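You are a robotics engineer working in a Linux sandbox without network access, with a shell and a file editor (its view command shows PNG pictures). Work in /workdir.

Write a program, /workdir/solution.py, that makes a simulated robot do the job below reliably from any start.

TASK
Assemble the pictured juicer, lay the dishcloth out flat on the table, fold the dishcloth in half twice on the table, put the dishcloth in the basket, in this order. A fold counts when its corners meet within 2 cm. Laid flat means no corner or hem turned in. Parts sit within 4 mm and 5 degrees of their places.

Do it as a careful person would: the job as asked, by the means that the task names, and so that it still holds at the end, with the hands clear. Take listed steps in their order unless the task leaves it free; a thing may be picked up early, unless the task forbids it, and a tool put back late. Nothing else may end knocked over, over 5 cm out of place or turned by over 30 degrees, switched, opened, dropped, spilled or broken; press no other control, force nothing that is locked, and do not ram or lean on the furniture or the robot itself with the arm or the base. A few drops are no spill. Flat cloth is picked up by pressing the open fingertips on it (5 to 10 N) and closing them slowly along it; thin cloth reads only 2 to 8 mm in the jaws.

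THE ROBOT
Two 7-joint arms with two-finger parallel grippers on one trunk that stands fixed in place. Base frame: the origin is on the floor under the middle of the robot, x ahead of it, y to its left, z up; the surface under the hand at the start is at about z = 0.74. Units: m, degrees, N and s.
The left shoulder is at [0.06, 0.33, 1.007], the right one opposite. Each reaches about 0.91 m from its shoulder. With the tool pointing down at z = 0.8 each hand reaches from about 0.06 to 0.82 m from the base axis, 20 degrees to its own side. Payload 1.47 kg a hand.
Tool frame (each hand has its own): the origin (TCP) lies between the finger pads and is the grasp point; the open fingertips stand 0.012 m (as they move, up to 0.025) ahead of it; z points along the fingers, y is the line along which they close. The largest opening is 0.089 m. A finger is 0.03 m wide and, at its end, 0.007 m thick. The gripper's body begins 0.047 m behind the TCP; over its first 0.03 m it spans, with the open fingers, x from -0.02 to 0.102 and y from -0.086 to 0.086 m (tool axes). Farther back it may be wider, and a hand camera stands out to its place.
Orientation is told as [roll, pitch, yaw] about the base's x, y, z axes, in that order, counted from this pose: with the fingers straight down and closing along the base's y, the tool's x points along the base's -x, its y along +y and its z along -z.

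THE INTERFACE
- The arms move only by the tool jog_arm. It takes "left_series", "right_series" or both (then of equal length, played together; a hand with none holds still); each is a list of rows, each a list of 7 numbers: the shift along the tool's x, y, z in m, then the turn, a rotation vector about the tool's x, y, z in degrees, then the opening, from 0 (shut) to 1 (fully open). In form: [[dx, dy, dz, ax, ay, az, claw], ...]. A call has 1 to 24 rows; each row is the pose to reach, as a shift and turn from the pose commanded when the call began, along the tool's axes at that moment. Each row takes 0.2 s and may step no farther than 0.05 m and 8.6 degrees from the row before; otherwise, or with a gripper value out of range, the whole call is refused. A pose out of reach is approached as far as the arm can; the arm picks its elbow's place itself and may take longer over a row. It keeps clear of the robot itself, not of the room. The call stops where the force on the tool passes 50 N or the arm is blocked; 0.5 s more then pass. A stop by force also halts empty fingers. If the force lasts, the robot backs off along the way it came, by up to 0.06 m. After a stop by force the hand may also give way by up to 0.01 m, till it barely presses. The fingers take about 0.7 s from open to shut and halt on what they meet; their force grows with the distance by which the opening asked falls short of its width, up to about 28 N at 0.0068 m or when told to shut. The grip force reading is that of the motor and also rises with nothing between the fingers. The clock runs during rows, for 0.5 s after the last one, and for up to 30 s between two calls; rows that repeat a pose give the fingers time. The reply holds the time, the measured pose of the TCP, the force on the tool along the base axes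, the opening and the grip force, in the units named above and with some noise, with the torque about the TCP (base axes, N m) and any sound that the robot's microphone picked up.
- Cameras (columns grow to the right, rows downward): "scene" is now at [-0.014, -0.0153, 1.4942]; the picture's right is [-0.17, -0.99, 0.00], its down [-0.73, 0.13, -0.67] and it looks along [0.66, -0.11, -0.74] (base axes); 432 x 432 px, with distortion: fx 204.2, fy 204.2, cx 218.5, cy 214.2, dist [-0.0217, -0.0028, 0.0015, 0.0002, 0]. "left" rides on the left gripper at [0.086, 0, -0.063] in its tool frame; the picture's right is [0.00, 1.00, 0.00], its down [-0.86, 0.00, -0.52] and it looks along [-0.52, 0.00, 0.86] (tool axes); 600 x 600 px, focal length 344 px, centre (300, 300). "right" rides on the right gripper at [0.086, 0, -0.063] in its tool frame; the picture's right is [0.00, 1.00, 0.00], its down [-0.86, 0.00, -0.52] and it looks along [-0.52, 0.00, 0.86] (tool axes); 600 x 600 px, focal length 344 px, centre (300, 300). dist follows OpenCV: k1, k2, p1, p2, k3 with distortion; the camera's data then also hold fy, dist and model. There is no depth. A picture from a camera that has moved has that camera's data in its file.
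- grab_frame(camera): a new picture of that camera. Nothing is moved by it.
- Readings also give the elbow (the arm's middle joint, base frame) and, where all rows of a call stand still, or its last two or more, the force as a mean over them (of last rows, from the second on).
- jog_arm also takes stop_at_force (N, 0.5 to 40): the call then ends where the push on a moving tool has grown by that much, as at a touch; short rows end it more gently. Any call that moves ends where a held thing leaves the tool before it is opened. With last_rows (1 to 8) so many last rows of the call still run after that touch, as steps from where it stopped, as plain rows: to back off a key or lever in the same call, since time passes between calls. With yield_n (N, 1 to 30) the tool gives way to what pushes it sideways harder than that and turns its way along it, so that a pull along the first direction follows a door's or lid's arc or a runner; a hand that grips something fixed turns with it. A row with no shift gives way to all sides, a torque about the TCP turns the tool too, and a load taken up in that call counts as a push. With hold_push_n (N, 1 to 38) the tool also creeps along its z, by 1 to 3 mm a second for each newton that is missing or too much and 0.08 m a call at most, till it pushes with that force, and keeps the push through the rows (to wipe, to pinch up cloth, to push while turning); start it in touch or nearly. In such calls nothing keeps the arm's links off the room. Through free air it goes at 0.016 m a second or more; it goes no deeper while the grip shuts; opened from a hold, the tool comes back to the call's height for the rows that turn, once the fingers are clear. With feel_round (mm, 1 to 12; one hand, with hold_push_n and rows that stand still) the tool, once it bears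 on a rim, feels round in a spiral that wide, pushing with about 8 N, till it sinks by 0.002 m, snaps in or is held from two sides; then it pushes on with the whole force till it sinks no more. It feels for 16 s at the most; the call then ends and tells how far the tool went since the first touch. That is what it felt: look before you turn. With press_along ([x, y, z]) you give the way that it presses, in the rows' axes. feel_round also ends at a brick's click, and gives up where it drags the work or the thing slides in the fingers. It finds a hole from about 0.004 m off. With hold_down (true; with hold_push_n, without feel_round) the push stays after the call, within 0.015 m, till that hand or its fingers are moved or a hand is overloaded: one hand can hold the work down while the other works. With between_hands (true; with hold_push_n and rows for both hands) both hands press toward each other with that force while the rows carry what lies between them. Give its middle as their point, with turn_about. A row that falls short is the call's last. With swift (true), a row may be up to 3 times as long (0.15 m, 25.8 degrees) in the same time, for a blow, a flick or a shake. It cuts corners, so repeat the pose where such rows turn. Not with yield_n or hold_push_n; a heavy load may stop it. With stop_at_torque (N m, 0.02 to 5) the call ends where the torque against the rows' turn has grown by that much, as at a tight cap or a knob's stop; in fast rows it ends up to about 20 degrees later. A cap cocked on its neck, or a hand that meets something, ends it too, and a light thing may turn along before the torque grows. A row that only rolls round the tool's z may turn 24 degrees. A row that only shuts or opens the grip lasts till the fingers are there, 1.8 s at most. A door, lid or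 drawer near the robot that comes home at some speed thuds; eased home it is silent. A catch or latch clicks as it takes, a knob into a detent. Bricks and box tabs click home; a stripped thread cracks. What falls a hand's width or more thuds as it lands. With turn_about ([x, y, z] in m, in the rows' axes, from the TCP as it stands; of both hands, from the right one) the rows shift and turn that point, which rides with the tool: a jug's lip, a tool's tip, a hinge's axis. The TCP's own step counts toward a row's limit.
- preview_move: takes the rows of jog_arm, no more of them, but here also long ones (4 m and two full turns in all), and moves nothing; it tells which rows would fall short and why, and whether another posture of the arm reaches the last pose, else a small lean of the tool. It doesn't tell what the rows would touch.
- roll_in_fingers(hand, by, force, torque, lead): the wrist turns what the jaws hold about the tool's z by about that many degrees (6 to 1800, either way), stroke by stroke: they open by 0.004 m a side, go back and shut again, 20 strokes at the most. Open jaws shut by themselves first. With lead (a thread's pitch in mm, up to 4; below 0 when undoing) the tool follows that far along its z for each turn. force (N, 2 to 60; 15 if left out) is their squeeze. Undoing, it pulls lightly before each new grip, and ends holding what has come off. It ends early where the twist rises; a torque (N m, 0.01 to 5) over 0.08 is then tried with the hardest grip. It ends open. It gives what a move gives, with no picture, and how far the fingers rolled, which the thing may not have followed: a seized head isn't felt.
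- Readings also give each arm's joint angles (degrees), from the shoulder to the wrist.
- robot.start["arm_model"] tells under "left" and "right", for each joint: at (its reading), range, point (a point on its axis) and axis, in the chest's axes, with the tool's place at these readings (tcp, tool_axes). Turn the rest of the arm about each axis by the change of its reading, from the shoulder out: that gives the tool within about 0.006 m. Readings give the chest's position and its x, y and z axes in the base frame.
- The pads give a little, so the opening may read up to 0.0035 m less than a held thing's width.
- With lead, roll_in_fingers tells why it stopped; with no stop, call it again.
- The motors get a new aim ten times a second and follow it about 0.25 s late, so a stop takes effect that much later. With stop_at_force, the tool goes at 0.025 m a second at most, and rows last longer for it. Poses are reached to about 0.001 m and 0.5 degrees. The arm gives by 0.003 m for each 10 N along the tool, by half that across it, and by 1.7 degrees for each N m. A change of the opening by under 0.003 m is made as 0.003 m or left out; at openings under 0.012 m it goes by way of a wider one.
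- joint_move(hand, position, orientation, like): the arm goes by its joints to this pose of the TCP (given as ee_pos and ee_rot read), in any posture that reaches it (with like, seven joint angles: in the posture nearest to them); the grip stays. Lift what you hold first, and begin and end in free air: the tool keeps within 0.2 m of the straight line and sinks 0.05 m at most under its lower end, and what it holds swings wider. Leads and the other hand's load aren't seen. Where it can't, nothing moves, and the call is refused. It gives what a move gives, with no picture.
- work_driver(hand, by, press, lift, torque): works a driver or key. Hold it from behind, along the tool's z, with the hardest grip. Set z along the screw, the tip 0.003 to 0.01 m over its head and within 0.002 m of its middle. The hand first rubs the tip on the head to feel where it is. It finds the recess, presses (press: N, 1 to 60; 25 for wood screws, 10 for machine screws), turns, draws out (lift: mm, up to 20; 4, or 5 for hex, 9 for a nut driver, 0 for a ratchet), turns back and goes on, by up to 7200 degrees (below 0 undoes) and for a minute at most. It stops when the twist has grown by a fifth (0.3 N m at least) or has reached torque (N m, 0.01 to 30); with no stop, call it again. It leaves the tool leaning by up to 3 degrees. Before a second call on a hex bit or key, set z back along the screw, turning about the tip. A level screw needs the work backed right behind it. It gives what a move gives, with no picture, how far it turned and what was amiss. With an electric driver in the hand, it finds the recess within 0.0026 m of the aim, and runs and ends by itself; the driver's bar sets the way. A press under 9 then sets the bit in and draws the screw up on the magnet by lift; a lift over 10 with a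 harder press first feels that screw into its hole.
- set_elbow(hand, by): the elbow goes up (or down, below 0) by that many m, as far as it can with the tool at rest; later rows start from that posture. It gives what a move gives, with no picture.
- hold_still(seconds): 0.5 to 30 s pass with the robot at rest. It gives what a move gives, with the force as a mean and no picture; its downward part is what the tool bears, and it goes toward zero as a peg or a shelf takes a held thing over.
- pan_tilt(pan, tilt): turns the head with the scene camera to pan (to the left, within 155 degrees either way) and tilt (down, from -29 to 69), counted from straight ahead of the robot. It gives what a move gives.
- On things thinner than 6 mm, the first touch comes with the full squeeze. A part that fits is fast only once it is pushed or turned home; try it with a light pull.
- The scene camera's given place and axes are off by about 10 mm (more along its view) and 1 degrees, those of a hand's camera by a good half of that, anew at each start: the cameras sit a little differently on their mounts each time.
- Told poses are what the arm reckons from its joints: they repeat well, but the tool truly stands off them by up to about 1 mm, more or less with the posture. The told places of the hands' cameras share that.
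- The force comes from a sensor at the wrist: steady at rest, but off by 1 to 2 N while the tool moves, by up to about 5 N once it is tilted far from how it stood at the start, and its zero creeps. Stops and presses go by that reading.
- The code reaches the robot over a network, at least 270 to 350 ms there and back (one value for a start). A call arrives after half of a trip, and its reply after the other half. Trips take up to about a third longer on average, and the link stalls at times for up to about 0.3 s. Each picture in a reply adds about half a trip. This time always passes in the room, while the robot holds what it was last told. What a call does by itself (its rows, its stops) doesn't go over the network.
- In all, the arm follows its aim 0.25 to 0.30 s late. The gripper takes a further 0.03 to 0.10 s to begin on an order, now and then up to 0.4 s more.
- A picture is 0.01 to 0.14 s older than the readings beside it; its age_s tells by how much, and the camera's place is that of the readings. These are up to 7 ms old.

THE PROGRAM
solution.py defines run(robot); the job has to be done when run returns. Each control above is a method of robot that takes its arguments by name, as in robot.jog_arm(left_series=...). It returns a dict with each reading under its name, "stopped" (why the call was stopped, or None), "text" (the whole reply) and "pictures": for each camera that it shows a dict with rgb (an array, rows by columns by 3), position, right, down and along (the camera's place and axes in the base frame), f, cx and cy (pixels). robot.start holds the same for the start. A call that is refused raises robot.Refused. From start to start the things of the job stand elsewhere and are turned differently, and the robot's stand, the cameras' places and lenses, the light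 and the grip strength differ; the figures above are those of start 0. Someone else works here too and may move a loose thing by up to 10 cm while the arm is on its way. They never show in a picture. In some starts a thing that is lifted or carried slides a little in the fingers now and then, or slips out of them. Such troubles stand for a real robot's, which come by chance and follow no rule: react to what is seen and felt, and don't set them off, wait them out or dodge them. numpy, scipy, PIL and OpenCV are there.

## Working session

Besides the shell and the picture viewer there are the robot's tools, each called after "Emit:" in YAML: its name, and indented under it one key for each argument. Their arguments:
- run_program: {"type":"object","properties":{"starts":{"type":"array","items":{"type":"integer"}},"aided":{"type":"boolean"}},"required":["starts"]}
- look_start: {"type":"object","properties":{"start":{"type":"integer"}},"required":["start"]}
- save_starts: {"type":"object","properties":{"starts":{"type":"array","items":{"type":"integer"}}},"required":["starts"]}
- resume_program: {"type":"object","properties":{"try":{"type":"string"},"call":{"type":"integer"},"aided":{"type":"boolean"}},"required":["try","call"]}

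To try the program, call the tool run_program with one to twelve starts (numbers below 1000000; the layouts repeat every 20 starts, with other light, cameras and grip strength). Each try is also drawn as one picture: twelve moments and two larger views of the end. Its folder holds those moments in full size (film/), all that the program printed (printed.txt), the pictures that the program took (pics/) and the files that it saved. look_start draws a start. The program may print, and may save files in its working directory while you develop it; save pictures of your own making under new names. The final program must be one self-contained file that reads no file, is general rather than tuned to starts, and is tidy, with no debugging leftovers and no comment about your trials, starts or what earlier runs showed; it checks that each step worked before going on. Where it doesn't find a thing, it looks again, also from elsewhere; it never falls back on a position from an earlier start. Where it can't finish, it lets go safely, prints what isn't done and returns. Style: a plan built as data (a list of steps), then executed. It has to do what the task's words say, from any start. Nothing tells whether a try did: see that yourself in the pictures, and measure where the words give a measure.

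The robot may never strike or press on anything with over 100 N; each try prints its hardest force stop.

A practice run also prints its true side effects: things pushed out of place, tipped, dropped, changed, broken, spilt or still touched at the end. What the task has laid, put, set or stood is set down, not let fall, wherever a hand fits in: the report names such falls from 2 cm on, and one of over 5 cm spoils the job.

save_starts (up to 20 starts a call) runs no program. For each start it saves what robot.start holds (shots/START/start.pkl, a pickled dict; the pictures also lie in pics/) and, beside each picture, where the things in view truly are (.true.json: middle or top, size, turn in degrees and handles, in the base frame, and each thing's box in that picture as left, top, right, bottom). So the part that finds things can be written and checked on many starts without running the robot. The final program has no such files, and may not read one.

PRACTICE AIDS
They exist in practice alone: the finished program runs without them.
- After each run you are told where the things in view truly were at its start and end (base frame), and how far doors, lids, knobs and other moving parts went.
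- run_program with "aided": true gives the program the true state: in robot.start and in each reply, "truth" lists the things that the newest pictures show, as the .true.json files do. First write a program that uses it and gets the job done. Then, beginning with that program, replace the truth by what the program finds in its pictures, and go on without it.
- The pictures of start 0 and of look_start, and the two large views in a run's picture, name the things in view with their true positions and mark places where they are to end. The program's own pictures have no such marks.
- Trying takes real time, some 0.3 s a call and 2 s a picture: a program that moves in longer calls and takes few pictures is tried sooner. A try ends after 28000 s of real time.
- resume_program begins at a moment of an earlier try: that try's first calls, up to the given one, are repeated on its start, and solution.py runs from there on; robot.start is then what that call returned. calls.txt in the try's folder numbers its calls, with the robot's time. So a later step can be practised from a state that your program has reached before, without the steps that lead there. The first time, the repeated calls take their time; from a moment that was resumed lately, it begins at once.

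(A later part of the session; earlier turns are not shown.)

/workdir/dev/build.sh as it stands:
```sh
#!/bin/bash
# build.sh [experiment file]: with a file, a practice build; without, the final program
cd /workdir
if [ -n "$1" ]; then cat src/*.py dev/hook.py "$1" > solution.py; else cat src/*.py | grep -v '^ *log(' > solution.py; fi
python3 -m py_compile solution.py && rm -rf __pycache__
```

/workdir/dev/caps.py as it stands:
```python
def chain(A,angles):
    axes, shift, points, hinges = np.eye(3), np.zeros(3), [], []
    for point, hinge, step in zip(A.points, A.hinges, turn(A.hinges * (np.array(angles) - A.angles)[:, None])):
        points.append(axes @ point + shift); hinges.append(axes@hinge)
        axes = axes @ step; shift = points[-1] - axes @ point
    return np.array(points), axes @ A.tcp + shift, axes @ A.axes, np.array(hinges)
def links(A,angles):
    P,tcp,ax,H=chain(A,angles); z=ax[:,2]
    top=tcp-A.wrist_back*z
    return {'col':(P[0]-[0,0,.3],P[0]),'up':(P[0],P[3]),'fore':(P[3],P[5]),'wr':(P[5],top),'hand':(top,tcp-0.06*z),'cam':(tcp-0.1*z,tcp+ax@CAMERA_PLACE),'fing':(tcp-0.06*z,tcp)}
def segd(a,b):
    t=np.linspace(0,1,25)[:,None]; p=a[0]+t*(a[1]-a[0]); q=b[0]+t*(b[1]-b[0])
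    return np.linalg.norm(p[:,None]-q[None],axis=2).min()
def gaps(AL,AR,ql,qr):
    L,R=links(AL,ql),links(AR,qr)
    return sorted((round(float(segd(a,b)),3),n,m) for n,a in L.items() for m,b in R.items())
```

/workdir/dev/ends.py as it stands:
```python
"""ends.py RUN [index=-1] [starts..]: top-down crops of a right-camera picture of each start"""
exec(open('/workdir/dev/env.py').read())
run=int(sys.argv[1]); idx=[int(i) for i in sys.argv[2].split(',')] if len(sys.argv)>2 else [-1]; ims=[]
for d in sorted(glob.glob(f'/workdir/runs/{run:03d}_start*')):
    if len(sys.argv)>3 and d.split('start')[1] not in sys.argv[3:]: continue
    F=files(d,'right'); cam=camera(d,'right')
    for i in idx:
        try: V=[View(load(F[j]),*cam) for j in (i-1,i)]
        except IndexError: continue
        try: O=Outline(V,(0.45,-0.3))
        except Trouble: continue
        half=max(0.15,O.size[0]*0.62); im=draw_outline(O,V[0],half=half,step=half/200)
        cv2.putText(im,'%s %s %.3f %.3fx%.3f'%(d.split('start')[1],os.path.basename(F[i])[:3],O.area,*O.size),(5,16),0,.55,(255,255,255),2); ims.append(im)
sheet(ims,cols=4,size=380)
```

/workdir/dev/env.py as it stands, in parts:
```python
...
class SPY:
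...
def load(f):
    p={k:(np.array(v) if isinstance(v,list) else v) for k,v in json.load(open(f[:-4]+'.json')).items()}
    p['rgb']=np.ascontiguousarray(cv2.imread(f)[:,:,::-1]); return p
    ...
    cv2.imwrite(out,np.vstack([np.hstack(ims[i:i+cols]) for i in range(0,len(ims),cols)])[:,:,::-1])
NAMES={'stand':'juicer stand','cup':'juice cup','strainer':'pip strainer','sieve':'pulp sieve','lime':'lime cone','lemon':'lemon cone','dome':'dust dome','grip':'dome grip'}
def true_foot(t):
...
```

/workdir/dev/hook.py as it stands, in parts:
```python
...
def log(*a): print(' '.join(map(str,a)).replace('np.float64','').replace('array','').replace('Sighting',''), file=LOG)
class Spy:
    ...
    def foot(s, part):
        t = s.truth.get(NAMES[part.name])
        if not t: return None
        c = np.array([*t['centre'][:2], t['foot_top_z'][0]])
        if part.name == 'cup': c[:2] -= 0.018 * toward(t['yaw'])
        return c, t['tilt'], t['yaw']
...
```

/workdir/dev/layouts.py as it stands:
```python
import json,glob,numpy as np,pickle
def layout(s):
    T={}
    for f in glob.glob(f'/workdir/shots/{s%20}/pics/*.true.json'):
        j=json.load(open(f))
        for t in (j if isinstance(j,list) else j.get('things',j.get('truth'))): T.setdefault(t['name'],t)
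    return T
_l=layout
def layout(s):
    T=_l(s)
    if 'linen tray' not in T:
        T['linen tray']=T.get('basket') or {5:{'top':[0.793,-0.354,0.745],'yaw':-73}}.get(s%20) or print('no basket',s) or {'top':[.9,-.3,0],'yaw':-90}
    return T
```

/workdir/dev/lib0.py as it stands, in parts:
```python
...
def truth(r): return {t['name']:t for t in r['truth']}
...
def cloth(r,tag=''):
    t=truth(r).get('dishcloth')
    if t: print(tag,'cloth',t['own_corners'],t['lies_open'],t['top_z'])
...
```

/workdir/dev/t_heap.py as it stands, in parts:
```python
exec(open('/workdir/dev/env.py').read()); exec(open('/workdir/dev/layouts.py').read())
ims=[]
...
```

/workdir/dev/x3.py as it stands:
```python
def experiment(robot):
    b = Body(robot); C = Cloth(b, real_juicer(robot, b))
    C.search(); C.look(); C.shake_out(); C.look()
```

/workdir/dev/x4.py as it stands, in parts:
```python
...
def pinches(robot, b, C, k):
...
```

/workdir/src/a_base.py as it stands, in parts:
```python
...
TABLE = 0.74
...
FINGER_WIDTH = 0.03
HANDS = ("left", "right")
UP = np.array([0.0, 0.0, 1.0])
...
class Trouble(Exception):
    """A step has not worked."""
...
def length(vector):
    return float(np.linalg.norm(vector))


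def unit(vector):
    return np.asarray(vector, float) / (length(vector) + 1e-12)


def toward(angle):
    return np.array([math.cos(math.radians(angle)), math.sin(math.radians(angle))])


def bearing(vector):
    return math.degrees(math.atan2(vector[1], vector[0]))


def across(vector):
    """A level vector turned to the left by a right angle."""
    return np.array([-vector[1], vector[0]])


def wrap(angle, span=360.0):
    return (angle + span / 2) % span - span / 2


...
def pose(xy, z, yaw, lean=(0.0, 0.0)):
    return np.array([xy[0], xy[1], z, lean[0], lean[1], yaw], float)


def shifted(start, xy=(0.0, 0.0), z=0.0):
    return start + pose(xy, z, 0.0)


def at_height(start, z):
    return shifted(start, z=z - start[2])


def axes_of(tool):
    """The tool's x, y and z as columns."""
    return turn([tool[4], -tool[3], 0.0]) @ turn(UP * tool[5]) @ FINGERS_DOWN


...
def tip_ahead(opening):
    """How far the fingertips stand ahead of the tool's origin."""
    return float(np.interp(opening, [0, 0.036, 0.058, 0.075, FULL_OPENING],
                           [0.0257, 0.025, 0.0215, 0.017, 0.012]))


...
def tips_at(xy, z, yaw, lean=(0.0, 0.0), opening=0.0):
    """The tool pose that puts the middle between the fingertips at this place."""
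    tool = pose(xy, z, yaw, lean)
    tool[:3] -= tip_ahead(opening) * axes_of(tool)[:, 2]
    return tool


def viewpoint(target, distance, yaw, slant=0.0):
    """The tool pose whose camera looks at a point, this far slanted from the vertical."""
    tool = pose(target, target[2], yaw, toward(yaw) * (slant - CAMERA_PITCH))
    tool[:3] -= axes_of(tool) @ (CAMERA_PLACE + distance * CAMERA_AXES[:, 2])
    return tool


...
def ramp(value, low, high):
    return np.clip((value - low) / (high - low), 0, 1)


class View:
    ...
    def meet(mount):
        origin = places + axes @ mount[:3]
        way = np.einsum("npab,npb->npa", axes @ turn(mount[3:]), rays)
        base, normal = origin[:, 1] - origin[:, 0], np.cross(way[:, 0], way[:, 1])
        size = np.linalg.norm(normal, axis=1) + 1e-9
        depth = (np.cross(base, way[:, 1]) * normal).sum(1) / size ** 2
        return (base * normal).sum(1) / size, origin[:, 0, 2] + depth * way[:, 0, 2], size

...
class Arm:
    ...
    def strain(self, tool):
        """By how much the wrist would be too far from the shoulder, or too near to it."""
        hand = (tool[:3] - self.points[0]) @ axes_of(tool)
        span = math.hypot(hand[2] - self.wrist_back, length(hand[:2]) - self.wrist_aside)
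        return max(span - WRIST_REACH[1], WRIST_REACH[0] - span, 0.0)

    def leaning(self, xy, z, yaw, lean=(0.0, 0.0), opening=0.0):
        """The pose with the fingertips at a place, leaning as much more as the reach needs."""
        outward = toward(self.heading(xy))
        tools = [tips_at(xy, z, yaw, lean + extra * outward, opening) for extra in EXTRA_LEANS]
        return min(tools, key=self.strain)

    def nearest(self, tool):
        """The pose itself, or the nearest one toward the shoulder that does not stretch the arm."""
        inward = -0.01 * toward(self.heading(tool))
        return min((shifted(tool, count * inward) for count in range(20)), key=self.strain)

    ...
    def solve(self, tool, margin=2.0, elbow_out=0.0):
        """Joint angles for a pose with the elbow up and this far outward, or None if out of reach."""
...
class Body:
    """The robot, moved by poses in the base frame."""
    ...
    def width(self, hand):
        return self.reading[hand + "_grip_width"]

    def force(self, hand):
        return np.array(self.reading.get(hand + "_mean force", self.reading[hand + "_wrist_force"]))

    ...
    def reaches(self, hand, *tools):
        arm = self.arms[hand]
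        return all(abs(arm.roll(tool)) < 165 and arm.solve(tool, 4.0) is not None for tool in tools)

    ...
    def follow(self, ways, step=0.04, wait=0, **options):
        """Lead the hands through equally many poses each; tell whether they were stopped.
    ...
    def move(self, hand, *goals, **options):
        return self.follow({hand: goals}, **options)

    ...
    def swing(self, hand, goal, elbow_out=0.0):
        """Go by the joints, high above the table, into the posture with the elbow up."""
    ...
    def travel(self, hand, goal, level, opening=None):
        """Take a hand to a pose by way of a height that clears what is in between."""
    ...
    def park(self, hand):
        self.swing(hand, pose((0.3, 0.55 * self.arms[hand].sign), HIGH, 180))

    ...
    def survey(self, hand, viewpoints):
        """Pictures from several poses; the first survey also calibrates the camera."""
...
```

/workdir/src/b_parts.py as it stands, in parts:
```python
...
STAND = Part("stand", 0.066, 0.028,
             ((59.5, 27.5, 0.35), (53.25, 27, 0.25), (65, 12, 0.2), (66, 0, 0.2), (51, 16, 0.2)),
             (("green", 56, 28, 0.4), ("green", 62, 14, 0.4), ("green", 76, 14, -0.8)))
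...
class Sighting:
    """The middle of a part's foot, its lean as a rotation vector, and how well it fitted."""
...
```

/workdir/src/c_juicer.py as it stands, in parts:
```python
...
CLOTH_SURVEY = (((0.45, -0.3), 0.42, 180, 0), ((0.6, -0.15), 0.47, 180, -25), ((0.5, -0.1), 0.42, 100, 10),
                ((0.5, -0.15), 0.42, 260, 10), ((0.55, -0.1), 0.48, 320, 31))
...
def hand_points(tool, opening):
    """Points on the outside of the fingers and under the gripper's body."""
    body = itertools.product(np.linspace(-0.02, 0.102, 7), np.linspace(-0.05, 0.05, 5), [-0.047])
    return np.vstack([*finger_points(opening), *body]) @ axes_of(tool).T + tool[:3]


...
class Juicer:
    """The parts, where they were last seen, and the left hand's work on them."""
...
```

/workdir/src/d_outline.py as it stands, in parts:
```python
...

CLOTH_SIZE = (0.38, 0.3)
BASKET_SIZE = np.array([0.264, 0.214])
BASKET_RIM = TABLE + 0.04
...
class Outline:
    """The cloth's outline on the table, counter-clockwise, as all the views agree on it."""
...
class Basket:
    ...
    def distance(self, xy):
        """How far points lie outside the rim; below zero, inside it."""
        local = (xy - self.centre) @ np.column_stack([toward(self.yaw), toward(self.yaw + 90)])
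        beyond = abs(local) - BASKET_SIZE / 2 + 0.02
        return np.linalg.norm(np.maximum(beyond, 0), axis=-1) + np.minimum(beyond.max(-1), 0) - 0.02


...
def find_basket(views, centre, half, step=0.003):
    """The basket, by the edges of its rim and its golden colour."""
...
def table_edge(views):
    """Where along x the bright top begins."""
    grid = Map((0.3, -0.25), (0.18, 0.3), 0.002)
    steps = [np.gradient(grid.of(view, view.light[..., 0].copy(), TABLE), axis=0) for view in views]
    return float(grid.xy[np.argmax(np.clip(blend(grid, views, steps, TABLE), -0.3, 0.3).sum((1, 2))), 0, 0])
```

View /workdir/runs/017_start22/film.png

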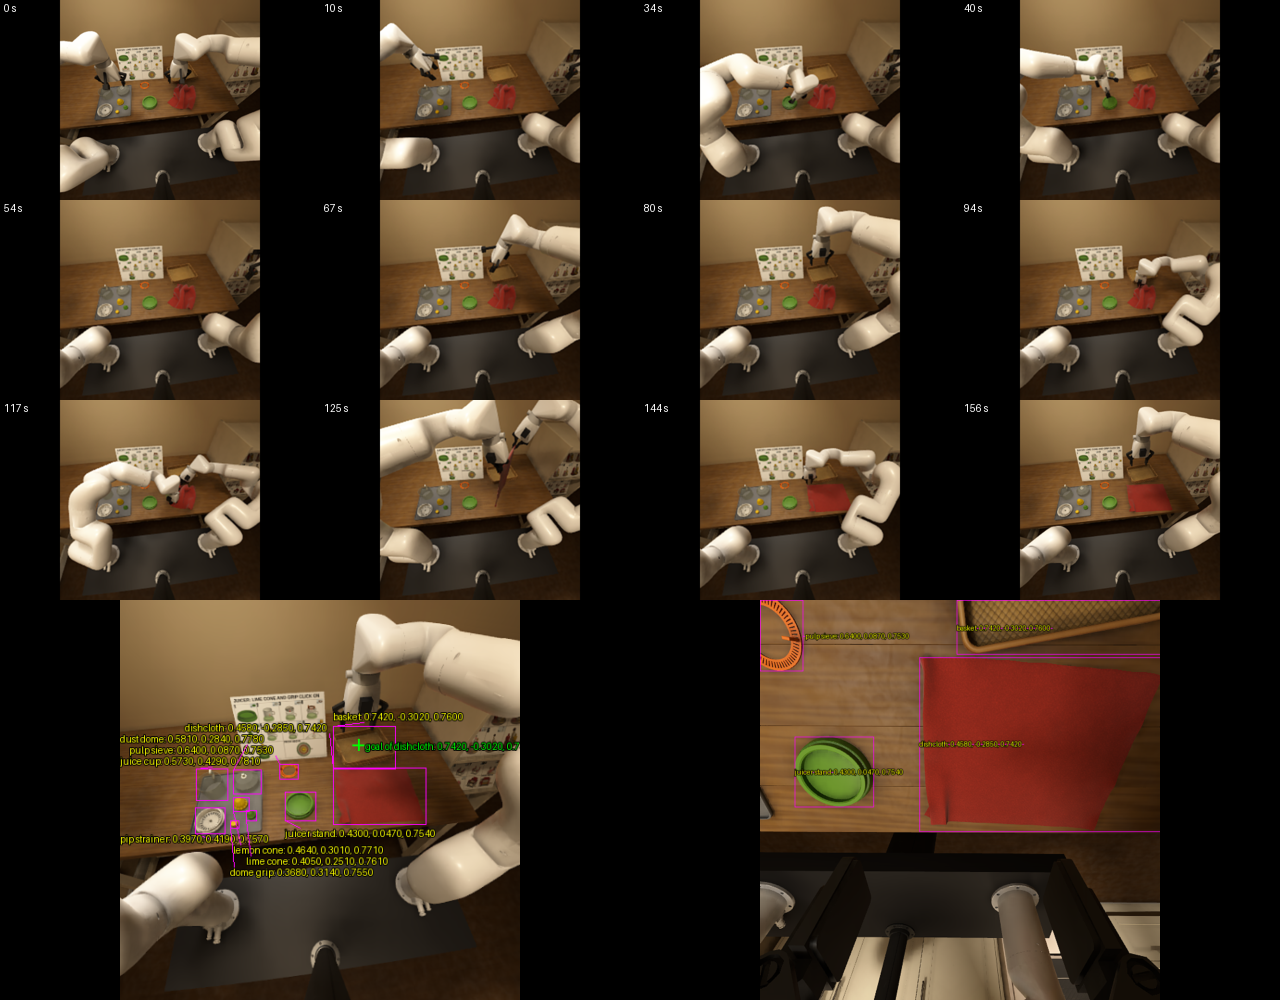

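```bash
cd /workdir && python3 dev/ends.py 17 -1 && python3 -c "
import pickle
h=pickle.load(open('runs/017_start22/truth.pkl','rb'))
for t in h[-1][1]:
    if t['name'] in ('dishcloth','linen tray','basket'): print(t)
"; cat runs/017_start22/printed.txt | head -30
```

```text
{'name': 'dishcloth', 'centre': [0.458, -0.285, 0.742], 'corners': [[0.299, -0.467, 0.749], [0.589, -0.487, 0.742], [0.608, -0.123, 0.742], [0.333, -0.107, 0.741]], 'top_z': 0.762, 'own_corners': [[0.611, -0.138, 0.741], [0.589, -0.487, 0.742], [0.299, -0.467, 0.749], [0.333, -0.107, 0.741]], 'lies_open': 0.91}
{'name': 'basket', 'centre': [0.742, -0.302, 0.76], 'size': [0.264, 0.214, 0.04], 'yaw': -81.0, 'tilt': 0, 'foot_top_z': [0.74, 0.78]}
```

```bash
cd /workdir && cat > dev/t_room.py <<'EOF'
exec(open('/workdir/dev/env.py').read()); exec(open('/workdir/dev/layouts.py').read())
for s in range(20):
    T=layout(s); st=T['juicer stand']; st=st.get('centre') or st.get('top'); b=T['linen tray']; bc=b.get('centre') or b['top']
    tb=[t for n,t in T.items() if 'table' in n][0]; tc=tb.get('centre') or tb['top']
    xe=tc[0]-0.39; ye=tc[1]-0.96
    B=Basket(np.array(bc[:2]),b['yaw'])
    yl=min(st[1]-0.12,-0.1); xn=xe+0.013
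    hem=np.c_[np.full(41,xn+0.3),np.linspace(yl,yl-0.4,41)]
    d=B.distance(hem)
    c=T['dishcloth']['own_corners']
    print(s,'xe %.3f ye %.3f stand dx %.3f y %.3f yl %.3f | basket %.3f %.3f %4d | far hem gap min %.3f L %.3f R %.3f | FL reach %.3f | heap bearing %.0f'%(xe,ye,st[0]-xe,st[1],yl,*bc[:2],b['yaw'],d.min(),d[:4].min(),d[-4:].min(),length(np.array([xn+0.275,yl-0.015])-[0.06,0.33]),bearing(np.subtract(c[0],c[3]))))
EOF
python3 dev/t_room.py
```

```text
0 xe 0.195 ye -0.795 stand dx 0.188 y -0.042 yl -0.162 | basket 0.771 -0.402 -116 | far hem gap min 0.116 L 0.221 R 0.132 | FL reach 0.660 | heap bearing -37
no basket 1
1 xe 0.345 ye -0.645 stand dx 0.113 y 0.150 yl -0.100 | basket 0.900 -0.300  -90 | far hem gap min 0.135 L 0.145 R 0.145 | FL reach 0.726 | heap bearing -36
2 xe 0.295 ye -0.695 stand dx 0.135 y 0.047 yl -0.100 | basket 0.742 -0.302  -81 | far hem gap min 0.011 L 0.061 R 0.059 | FL reach 0.687 | heap bearing -33
3 xe 0.295 ye -0.745 stand dx 0.136 y 0.000 yl -0.120 | basket 0.800 -0.346  -98 | far hem gap min 0.070 L 0.122 R 0.081 | FL reach 0.700 | heap bearing -25
4 xe 0.245 ye -0.645 stand dx 0.164 y 0.132 yl -0.100 | basket 0.765 -0.295  -77 | far hem gap min 0.077 L 0.103 R 0.135 | FL reach 0.649 | heap bearing -15
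5 xe 0.195 ye -0.745 stand dx 0.134 y 0.007 yl -0.113 | basket 0.793 -0.354  -73 | far hem gap min 0.149 L 0.193 R 0.203 | FL reach 0.623 | heap bearing -51
6 xe 0.295 ye -0.795 stand dx 0.147 y -0.045 yl -0.165 | basket 0.850 -0.393  -72 | far hem gap min 0.105 L 0.152 R 0.167 | FL reach 0.730 | heap bearing -31
7 xe 0.195 ye -0.795 stand dx 0.114 y -0.029 yl -0.149 | basket 0.698 -0.414  -78 | far hem gap min 0.062 L 0.145 R 0.101 | FL reach 0.650 | heap bearing -26
8 xe 0.195 ye -0.695 stand dx 0.191 y 0.048 yl -0.100 | basket 0.656 -0.336 -109 | far hem gap min 0.009 L 0.105 R 0.044 | FL reach 0.614 | heap bearing -35
9 xe 0.195 ye -0.595 stand dx 0.100 y 0.149 yl -0.100 | basket 0.695 -0.234  -62 | far hem gap min 0.038 L 0.054 R 0.169 | FL reach 0.614 | heap bearing -44
10 xe 0.195 ye -0.645 stand dx 0.122 y 0.143 yl -0.100 | basket 0.768 -0.276 -102 | far hem gap min 0.132 L 0.178 R 0.163 | FL reach 0.614 | heap bearing -33
11 xe 0.195 ye -0.795 stand dx 0.113 y -0.037 yl -0.157 | basket 0.706 -0.408  -86 | far hem gap min 0.084 L 0.135 R 0.099 | FL reach 0.656 | heap bearing -12
12 xe 0.245 ye -0.795 stand dx 0.092 y -0.003 yl -0.123 | basket 0.819 -0.398  -94 | far hem gap min 0.146 L 0.202 R 0.146 | FL reach 0.665 | heap bearing -48
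13 xe 0.245 ye -0.595 stand dx 0.093 y 0.189 yl -0.100 | basket 0.777 -0.225 -116 | far hem gap min 0.072 L 0.131 R 0.184 | FL reach 0.649 | heap bearing -31
14 xe 0.295 ye -0.795 stand dx 0.112 y -0.016 yl -0.136 | basket 0.869 -0.412  -61 | far hem gap min 0.111 L 0.211 R 0.167 | FL reach 0.711 | heap bearing -44
15 xe 0.295 ye -0.645 stand dx 0.150 y 0.125 yl -0.100 | basket 0.882 -0.250  -74 | far hem gap min 0.140 L 0.144 R 0.218 | FL reach 0.687 | heap bearing -35
16 xe 0.345 ye -0.645 stand dx 0.146 y 0.149 yl -0.100 | basket 0.838 -0.242  -81 | far hem gap min 0.057 L 0.058 R 0.132 | FL reach 0.726 | heap bearing -35
17 xe 0.245 ye -0.645 stand dx 0.139 y 0.125 yl -0.100 | basket 0.811 -0.249  -94 | far hem gap min 0.138 L 0.154 R 0.176 | FL reach 0.649 | heap bearing -18
18 xe 0.195 ye -0.745 stand dx 0.149 y 0.033 yl -0.100 | basket 0.789 -0.352  -82 | far hem gap min 0.159 L 0.198 R 0.188 | FL reach 0.614 | heap bearing -37
19 xe 0.245 ye -0.695 stand dx 0.168 y 0.077 yl -0.100 | basket 0.683 -0.265  -93 | far hem gap min 0.012 L 0.028 R 0.083 | FL reach 0.649 | heap bearing -19
```

```bash
cd /workdir && cp src/e_cloth.py dev/e_cloth_017.py && sed -i 's/^CLOTH_SIZE = (0.38, 0.3)/CLOTH_SIZE = (0.4, 0.3)/' src/d_outline.py && cat > src/e_cloth.py <<'EOF'


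# ---------------------------------------------------------------- handling the cloth

PINCH_OPENING = 0.045
PINCH_FORCE = 7
PINCH_PITCHES = (0, 6, -6, 12, -12, 18, -18)
PINCH_DEPTHS = (0.005, 0.011)
CORNER_INSETS = (0.011, 0.022, 0.034)
JUICER_SHAPE = ((0.095, TABLE + 0.11), (0.068, TABLE + 0.15), (0.03, TABLE + 0.18))
HANG_HEIGHT = TABLE + 0.41


class Slip(Trouble):
    """The cloth has left a hand."""


@dataclass(frozen=True)
class Pinch:
    """The open hand's pose on a hem, the way into the cloth, and the hem's spot beside the fingers."""
    tool: np.ndarray
    inward: np.ndarray
    hem: np.ndarray

    @property
    def place(self):
        """Where the inner finger stands, and so where the fingers meet."""
        return tips_of(self.tool, PINCH_OPENING)[:2] + PINCH_OPENING / 2 * self.inward


def tips_of(tool, opening=0.0):
    """A tool's pose, moved to the middle between its fingertips."""
    return tool + np.r_[tip_ahead(opening) * axes_of(tool)[:, 2], 0, 0, 0]


def laying_curve(drop, drag, power=1.45):
    """How far back and how high hands pass so that cloth hanging by `drop` comes to lie behind them."""
    angles = np.linspace(0, math.pi / 2, 15)
    curve = np.c_[(drop + min(drag, 0)) * (1 - np.sin(angles) ** (2 / power)),
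                  drop * abs(np.cos(angles)) ** (2 / power)]
    return np.vstack([curve[0] + (max(drag, 0), 0), curve])


class Cloth:
    """The dishcloth, its basket, and both hands' work on them."""

    def __init__(self, body, juicer):
        self.body, self.juicer = body, juicer
        self.outline = self.basket = self.edge = None
        self.pinches = {}

    # Looking

    def search(self):
        """Find the cloth, the basket and the table's edge from high above."""
        self.body.park("left")
        views = survey(self.body, "right", CLOTH_SURVEY)
        self.basket = find_basket(views, (0.75, -0.3), (0.22, 0.25))
        self.edge = table_edge(views)
        self.outline = Outline(views, (0.45, -0.3), step=0.002)

    def look(self):
        """Measure the cloth's outline from two sides, with the left hand out of the way."""
        body = self.body
        if body.aim["left"][1] < 0.3:
            body.park("left")
        for _ in range(3):
            stations = [viewpoint(np.r_[self.outline.centre + (-0.1, aside), TABLE], 0.46, 180, slant)
                        for aside, slant in ((-0.08, 15), (0.08, 31))]
            self.outline = Outline(body.survey("right", map(body.arms["right"].nearest, stations)),
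                                   self.outline.centre)
            log("look", SPY.outline(self.outline))
            if self.outline.whole:
                return self.outline
        raise Trouble("the dishcloth is not to be seen as a whole")

    def corner_below(self, hand, corner):
        """A corner as the hovering hand sees it, or None if it is no longer about there."""
        try:
            near = Outline([self.body.look(hand)], corner.place, half=0.1).corners
        except Trouble:
            return None
        seen = min(near, key=lambda each: length(each.place - corner.place))
        log("below", hand, corner.place, seen.place, round(seen.quality, 2), SPY.cloth())
        if length(seen.place - corner.place) > 0.04 or seen.onward @ corner.onward < 0.7:
            return None
        return seen

    # Pinching

    def clearance(self, tool, opening):
        """The hand's distance from the juicer and the basket."""
        points = hand_points(tool, opening)
        radial = np.linalg.norm(points[:, :2] - self.juicer.seen[STAND].foot[:2], axis=1)
        gaps = [np.maximum(radial - radius, points[:, 2] - top) for radius, top in JUICER_SHAPE]
        gaps.append(np.maximum(self.basket.distance(points[:, :2]), points[:, 2] - BASKET_RIM - 0.005))
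        return float(np.min(gaps))

    def plan_pinch(self, hand, spots, inward, yaw, depth):
        """The first pinch at these spots of a hem that the hand has room and reach for, or None.

        The outer finger stands at least `depth` inside the hem, and the yaw is near the given one.
        """
        arm, yaw = self.body.arms[hand], yaw + wrap(bearing(across(inward)) - yaw, 180)
        for deeper, spot, pitch in itertools.product((0, 0.01, 0.02), spots, PINCH_PITCHES):
            tool = tips_at(spot + (depth + deeper + PINCH_OPENING / 2) * inward,
                           TABLE + FINGER_WIDTH / 2 * abs(toward(pitch)[1]), yaw, pitch * toward(yaw),
                           PINCH_OPENING)
            if (self.clearance(tool, PINCH_OPENING) > 0.004 and not arm.strain(tool)
                    and not arm.strain(shifted(tool, z=0.08)) and self.body.reaches(hand, tool)):
                return Pinch(tool, inward, spot)
        return None

    def plan_corner(self, hand, corner, yaw, depth=PINCH_DEPTHS[0]):
        """The pinch on that side of a corner which runs most nearly along the yaw, or None."""
        hem, side = sorted((corner.onward, corner.backward), key=lambda way: -abs(way @ toward(yaw)))
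        return self.plan_pinch(hand, [corner.place + inset * hem for inset in CORNER_INSETS],
                               across(hem) * np.sign(across(hem) @ side), yaw, depth)

    def hover(self, hand, pinch, elbow_out=0.0):
        body, level = self.body, self.juicer.level()
        if elbow_out:
            body.swing(hand, body.arms[hand].nearest(at_height(pinch.tool, level + 0.05)), elbow_out)
        body.travel(hand, shifted(pinch.tool, z=0.08), level, PINCH_OPENING)

    def rub(self, hand, tool, shifts, openings, force):
        """Press the fingertips on the table while they shift and change their opening."""
        self.body.move(hand, *(np.r_[shifted(tool, shift), opening] for shift, opening in zip(shifts, openings)),
                       wait=2, hold_push_n=force, press_along=(-UP @ axes_of(tool)).tolist())

    def pinch(self, hand, pinch):
        """Press the open fingertips on the cloth and draw the outer one in; tell whether they hold it."""
        body, shares = self.body, np.r_[np.zeros(7), np.linspace(0, 1, 12)]
        body.move(hand, shifted(pinch.tool, z=0.04), shifted(pinch.tool, z=0.012), step=0.02)
        self.rub(hand, body.aim[hand], np.outer(shares, PINCH_OPENING / 2 * pinch.inward),
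                 PINCH_OPENING * (1 - shares), PINCH_FORCE)
        lifted = shifted(pinch.tool, PINCH_OPENING / 2 * pinch.inward, 0.012)
        for _ in range(2):
            if not body.move(hand, np.r_[lifted, 0], wait=1):
                break
        log("pinched", hand, body.width(hand), SPY.cloth())
        self.pinches[hand] = pinch
        if not self.holds(hand):
            body.grip(hand, PINCH_OPENING)
            body.move(hand, shifted(pinch.tool, z=0.08))
        return self.holds(hand)

    def holds(self, hand):
        return self.body.opening[hand] == 0 and 0.0007 < self.body.width(hand) < 0.02

    def take_corner(self, hand, corner, yaw, elbow_out=0.0):
        """Look at a corner from close by and pinch it; tell whether the hand holds it."""
        pinch = self.plan_corner(hand, corner, yaw)
        if pinch:
            self.hover(hand, pinch, elbow_out)
        for depth in PINCH_DEPTHS:
            corner = pinch and self.corner_below(hand, corner)
            pinch = corner and self.plan_corner(hand, corner, yaw, depth)
            if pinch and self.pinch(hand, pinch):
                return True
        return False

    # Carrying

    def tips(self, hand):
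        return tips_of(self.body.aim[hand])

    def holding_pose(self, hand, tips):
        return self.body.arms[hand].leaning(tips[:2], tips[2], tips[5], tips[3:5])

    def carry(self, ways, **options):
        """Lead the fingertips that hold the cloth through poses."""
        self.body.follow({hand: [self.holding_pose(hand, tips) for tips in way] for hand, way in ways.items()},
                         **options)
        if not all(map(self.holds, ways)) or "left the tool" in str(self.body.reading["stopped"]):
            raise Slip("the dishcloth has slipped from a hand")

    def hem_ways(self, span, direction, middles):
        """Both hands' ways as they hold a hem that runs in a direction; one behind the other, they lean apart."""
        ways = {"left": [], "right": []}
        for *middle, z in middles:
            apart = ramp(direction, -90, -20) * ramp(z, TABLE + 0.06, TABLE + 0.28)
            near, far = (middle + side * span / 2 * toward(direction) for side in (-1, 1))
            ways["left"].append(pose(near, z, 90, (0, -60 * apart * ramp(-near[1], 0.02, 0.35))))
            ways["right"].append(pose(far, z, 90, (15 * apart, 35 * apart)))
        return ways

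    def smooth_out(self, hands):
        """Let go by pressing on the table and pushing the hem out again with the outer finger."""
        body, shares, ways = self.body, np.r_[np.zeros(4), np.linspace(0, 1, 12)], {}
        for hand in hands:
            pinch, tool = self.pinches[hand], body.aim[hand]
            outward = -toward(bearing(pinch.inward) + tool[5] - pinch.tool[5])
            ways[hand] = [np.r_[shifted(tool, share * PINCH_OPENING / 2 * outward), share * PINCH_OPENING]
                          for share in shares]
        body.follow(ways, wait=1, hold_push_n=4)
        log("opened", SPY.cloth())
        body.follow({hand: [shifted(body.aim[hand], z=0.06)] for hand in hands}, step=0.015)
        log("released", SPY.cloth())

    # Spreading

    def place(self):
        """The near left corner of the place where the cloth is to lie."""
        return np.array([self.edge + 0.022, min(self.juicer.seen[STAND].foot[1] - 0.12, -0.1)])

    def best_side(self):
        """The two corners that most surely share a hem, the left hand's first."""
        corners = self.outline.corners

        def merit(pair):
            apart = length(pair[0].place - pair[1].place)
            return pair[0].quality * pair[1].quality * ramp(apart, 0.13, 0.2) * ramp(apart, 0.45, 0.41)
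        return sorted(max(zip(corners, corners[1:] + corners[:1]), key=merit),
                      key=lambda corner: corner.place @ toward(-45))

    def span(self):
        return length(self.tips("right")[:3] - self.tips("left")[:3])

    def tension(self):
        """How hard the hem pulls the hands together."""
        self.body.reading = self.body.robot.hold_still(seconds=0.5)
        return (self.body.force("left") - self.body.force("right")) @ unit(
            self.tips("right")[:3] - self.tips("left")[:3]) / 2

    def hang(self, direction):
        """Lift the cloth by both hands and draw its hem taut; tell how far apart they are."""
        middle, span = np.r_[self.place() + (0.17, -0.12), HANG_HEIGHT], min(self.span() - 0.01, 0.3)
        self.carry({hand: [at_height(self.tips(hand), TABLE + 0.1), *way]
                    for hand, way in self.hem_ways(span, direction, [middle]).items()}, step=0.03, wait=3)
        slack = self.tension()
        log("hung", span, slack, SPY.cloth())
        for _ in range(5):
            self.carry(self.hem_ways(0.42, direction, [middle]), stop_at_force=3, step=0.01)
            pull = self.tension() - slack
            log("stretched", self.span(), pull, SPY.cloth())
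            if pull > 1 or self.span() > 0.41:
                break
        return self.span() - pull / 600

    def shake_out(self):
        """Take the cloth by the two best corners, let it hang and lay it down again."""
        left, right = self.best_side()
        direction = bearing(right.place - left.place)
        sideways = direction > -65
        yaw = direction + (90 if sideways else 180)
        if not self.take_corner("right", right, yaw, elbow_out=0.18):
            return
        self.carry({"right": [pose(self.tips("right"), TABLE + 0.03, self.tips("right")[5], (0, 35 * sideways))]})
        if not self.take_corner("left", left, yaw):
            return self.put_down()
        span = self.hang(0 if sideways else -90)
        short = span < 0.29
        direction, way = (0, toward(90)) if short else (-90, toward(180))
        long, wide = CLOTH_SIZE if short else CLOTH_SIZE[::-1]
        grip = CORNER_INSETS[0] if short == sideways else PINCH_OPENING
        end = np.r_[self.place() + wide / 2 * toward(direction) - grip * way, TABLE + 0.006]
        for drag in np.arange(0.1, -0.1, -0.01):
            middles = [end + np.r_[-back * way, up] for back, up in laying_curve(long - grip - 0.01, drag)]
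            ways = self.hem_ways(span, direction, [middles[0] + 0.03 * UP, *middles])
            if not self.body.arms["left"].strain(self.holding_pose("left", ways["left"][0])):
                break
        self.carry({hand: way[:1] for hand, way in ways.items()}, step=0.03, wait=4)
        log("over", drag, SPY.cloth())
        self.carry({hand: way[1:] for hand, way in ways.items()}, step=0.045)
        log("laid", SPY.cloth())
        self.smooth_out(HANDS)
EOF
cat dev/t_lay.py | head -40
```

```text
exec(open('/workdir/dev/env.py').read()); exec(open('/workdir/dev/layouts.py').read())
ims=[]
for s in range(20):
    T=layout(s); im=np.full((280,310,3),255,np.uint8)
    P=lambda p:(int((0.25-p[1])*300),int((1.0-p[0])*300))
    tb=[t for k,t in T.items() if k.startswith('table')][0]; c=tb.get('centre',tb.get('top'))
    cv2.rectangle(im,P((c[0]-.39,c[1]-.96)),P((c[0]+.39,1)),(200,170,120),-1)
    b=T.get('basket') or T['linen tray']; bc=np.array(b.get('centre',b.get('top')))[:2]; u=toward(b['yaw']); v=toward(b['yaw']+90)
    B=[bc+i*.132*u+j*.107*v for i,j in((1,1),(1,-1),(-1,-1),(-1,1))]
    cv2.fillPoly(im,[np.array([P(q) for q in B])],(150,110,40))
    st=T['juicer stand']['centre']; cv2.circle(im,P(st),20,(0,160,0),-1)
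    C=T['dishcloth']['own_corners']; cv2.polylines(im,[np.array([P(q) for q in C])],True,(220,0,0),1)
    xe=c[0]-.39; yl=st[1]-.15
    cv2.rectangle(im,P((xe+.01,yl)),P((xe+.31,yl-.38)),(0,0,220),1)
    cv2.circle(im,P((.06,-.33)),int(.22*300),(0,0,0),1); cv2.circle(im,P((.06,.33)),int(.865*300),(90,90,90),1); cv2.circle(im,P((.06,.33)),int(.725*300),(90,90,90),1)
    cv2.putText(im,str(s),(5,20),0,.6,(0,0,0),2); ims.append(im)
sheet(ims,cols=5)
```

```bash
cd /workdir && python3 - <<'EOF'
p='src/e_cloth.py'; s=open(p).read()
s=s.replace('''    # Spreading
''','''    def put_down(self):
        """Trail what the hands still hold onto the table, and let go of it."""
        body, holding = self.body, list(filter(self.holds, HANDS))
        for hand in HANDS:
            if hand not in holding:
                body.grip(hand, PINCH_OPENING)
                body.park(hand)
        ways = {hand: [at_height(self.tips(hand), TABLE + 0.006) * [1, 1, 1, 0, 0, 1]] for hand in holding}
        if len(holding) == 1 and self.tips(*holding)[2] > TABLE + 0.15:
            end = self.place() + (0.15, -0.03)
            ways[holding[0]] = [pose(end - (0, back), TABLE + 0.006 + up, 90) for back, up in laying_curve(0.36, 0)]
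        if holding:
            self.carry(ways, step=0.03)
            self.smooth_out(holding)

    # Spreading
''')
open(p,'w').write(s)
EOF
cat > dev/t_hang.py <<'EOF'
exec(open('/workdir/dev/env.py').read()); exec(open('/workdir/dev/layouts.py').read()); exec(open('/workdir/dev/caps.py').read())
class R: pass
for s in map(int,sys.argv[1:]):
    T=layout(s); st=T['juicer stand']['centre']; tb=[t for n,t in T.items() if 'table' in n][0]; tc=tb.get('centre') or tb['top']
    r=R(); r.start=pickle.load(open(f'/workdir/shots/{s}/start.pkl','rb')); b=Body(r); J=Juicer(b); J.seen[STAND]=Sighting(np.r_[st[:2],TABLE])
    C=Cloth(b,J); C.edge=tc[0]-0.399; AL,AR=b.arms['left'],b.arms['right']
    span=0.21; end=np.r_[C.place()+(0.15,-0.011),TABLE+.006]; way=toward(90)
    for drag in np.arange(0.1,-0.1,-0.01):
        mids=[end+np.r_[-back*way,up] for back,up in laying_curve(0.379,drag)]
        ways=C.hem_ways(span,0,[np.r_[C.place()+(0.17,-0.12),HANG_HEIGHT],mids[0]+.03*UP,*mids])
        if not AL.strain(C.holding_pose('left',ways['left'][1])): break
    out=[]
    for i in (0,1,4,7,10,13,17):
        L,Rr=C.holding_pose('left',ways['left'][i]),C.holding_pose('right',ways['right'][i])
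        ql,qr=AL.solve(L),AR.solve(Rr,elbow_out=0.18)
        out.append('%s %.0f/%.0f'%('--' if ql is None or qr is None else '%.2f'%gaps(AL,AR,ql,qr)[0][0],length(L[3:5]),length(Rr[3:5])))
    print(s,'drag %.2f'%drag,out)
EOF
python3 dev/t_hang.py 0 2 5 6 7 9 11 14 16
```

```text
0 drag 0.00 ['0.19 48/38', '0.14 78/38', '0.13 63/38', '0.17 60/38', '0.17 44/31', '0.19 11/11', '0.18 0/0']
2 drag 0.03 ['0.18 36/38', '0.17 77/38', '0.16 60/38', '0.19 60/38', '0.17 35/31', '0.19 8/11', '0.17 0/0']
5 drag 0.05 ['0.18 39/38', '0.14 81/38', '0.14 60/38', '0.18 60/38', '0.17 37/31', '0.20 8/11', '0.19 0/0']
6 drag -0.03 ['0.19 48/38', '0.17 80/38', '0.16 69/38', '0.18 60/38', '0.17 43/31', '0.19 11/11', '0.16 0/0']
7 drag 0.01 ['0.19 45/38', '0.14 75/38', '0.13 60/38', '0.17 60/38', '0.17 42/31', '0.19 10/11', '0.18 0/0']
9 drag 0.06 ['0.18 36/38', '0.14 78/38', '0.15 60/38', '0.19 60/38', '0.17 35/31', '0.20 8/11', '0.19 0/0']
11 drag 0.01 ['0.19 47/38', '0.15 87/38', '0.13 63/38', '0.17 60/38', '0.17 44/31', '0.19 11/11', '0.18 0/0']
14 drag 0.00 ['0.18 43/38', '0.17 83/38', '0.16 69/38', '0.18 60/38', '0.17 41/31', '0.19 10/11', '0.17 0/0']
16 drag 0.02 ['0.18 36/38', '0.16 91/38', '0.17 63/38', '0.20 60/38', '0.17 35/31', '0.19 8/11', '0.16 0/0']
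```

```bash
cd /workdir && dev/build.sh dev/x3.py && echo ok
```

```text
ok
```

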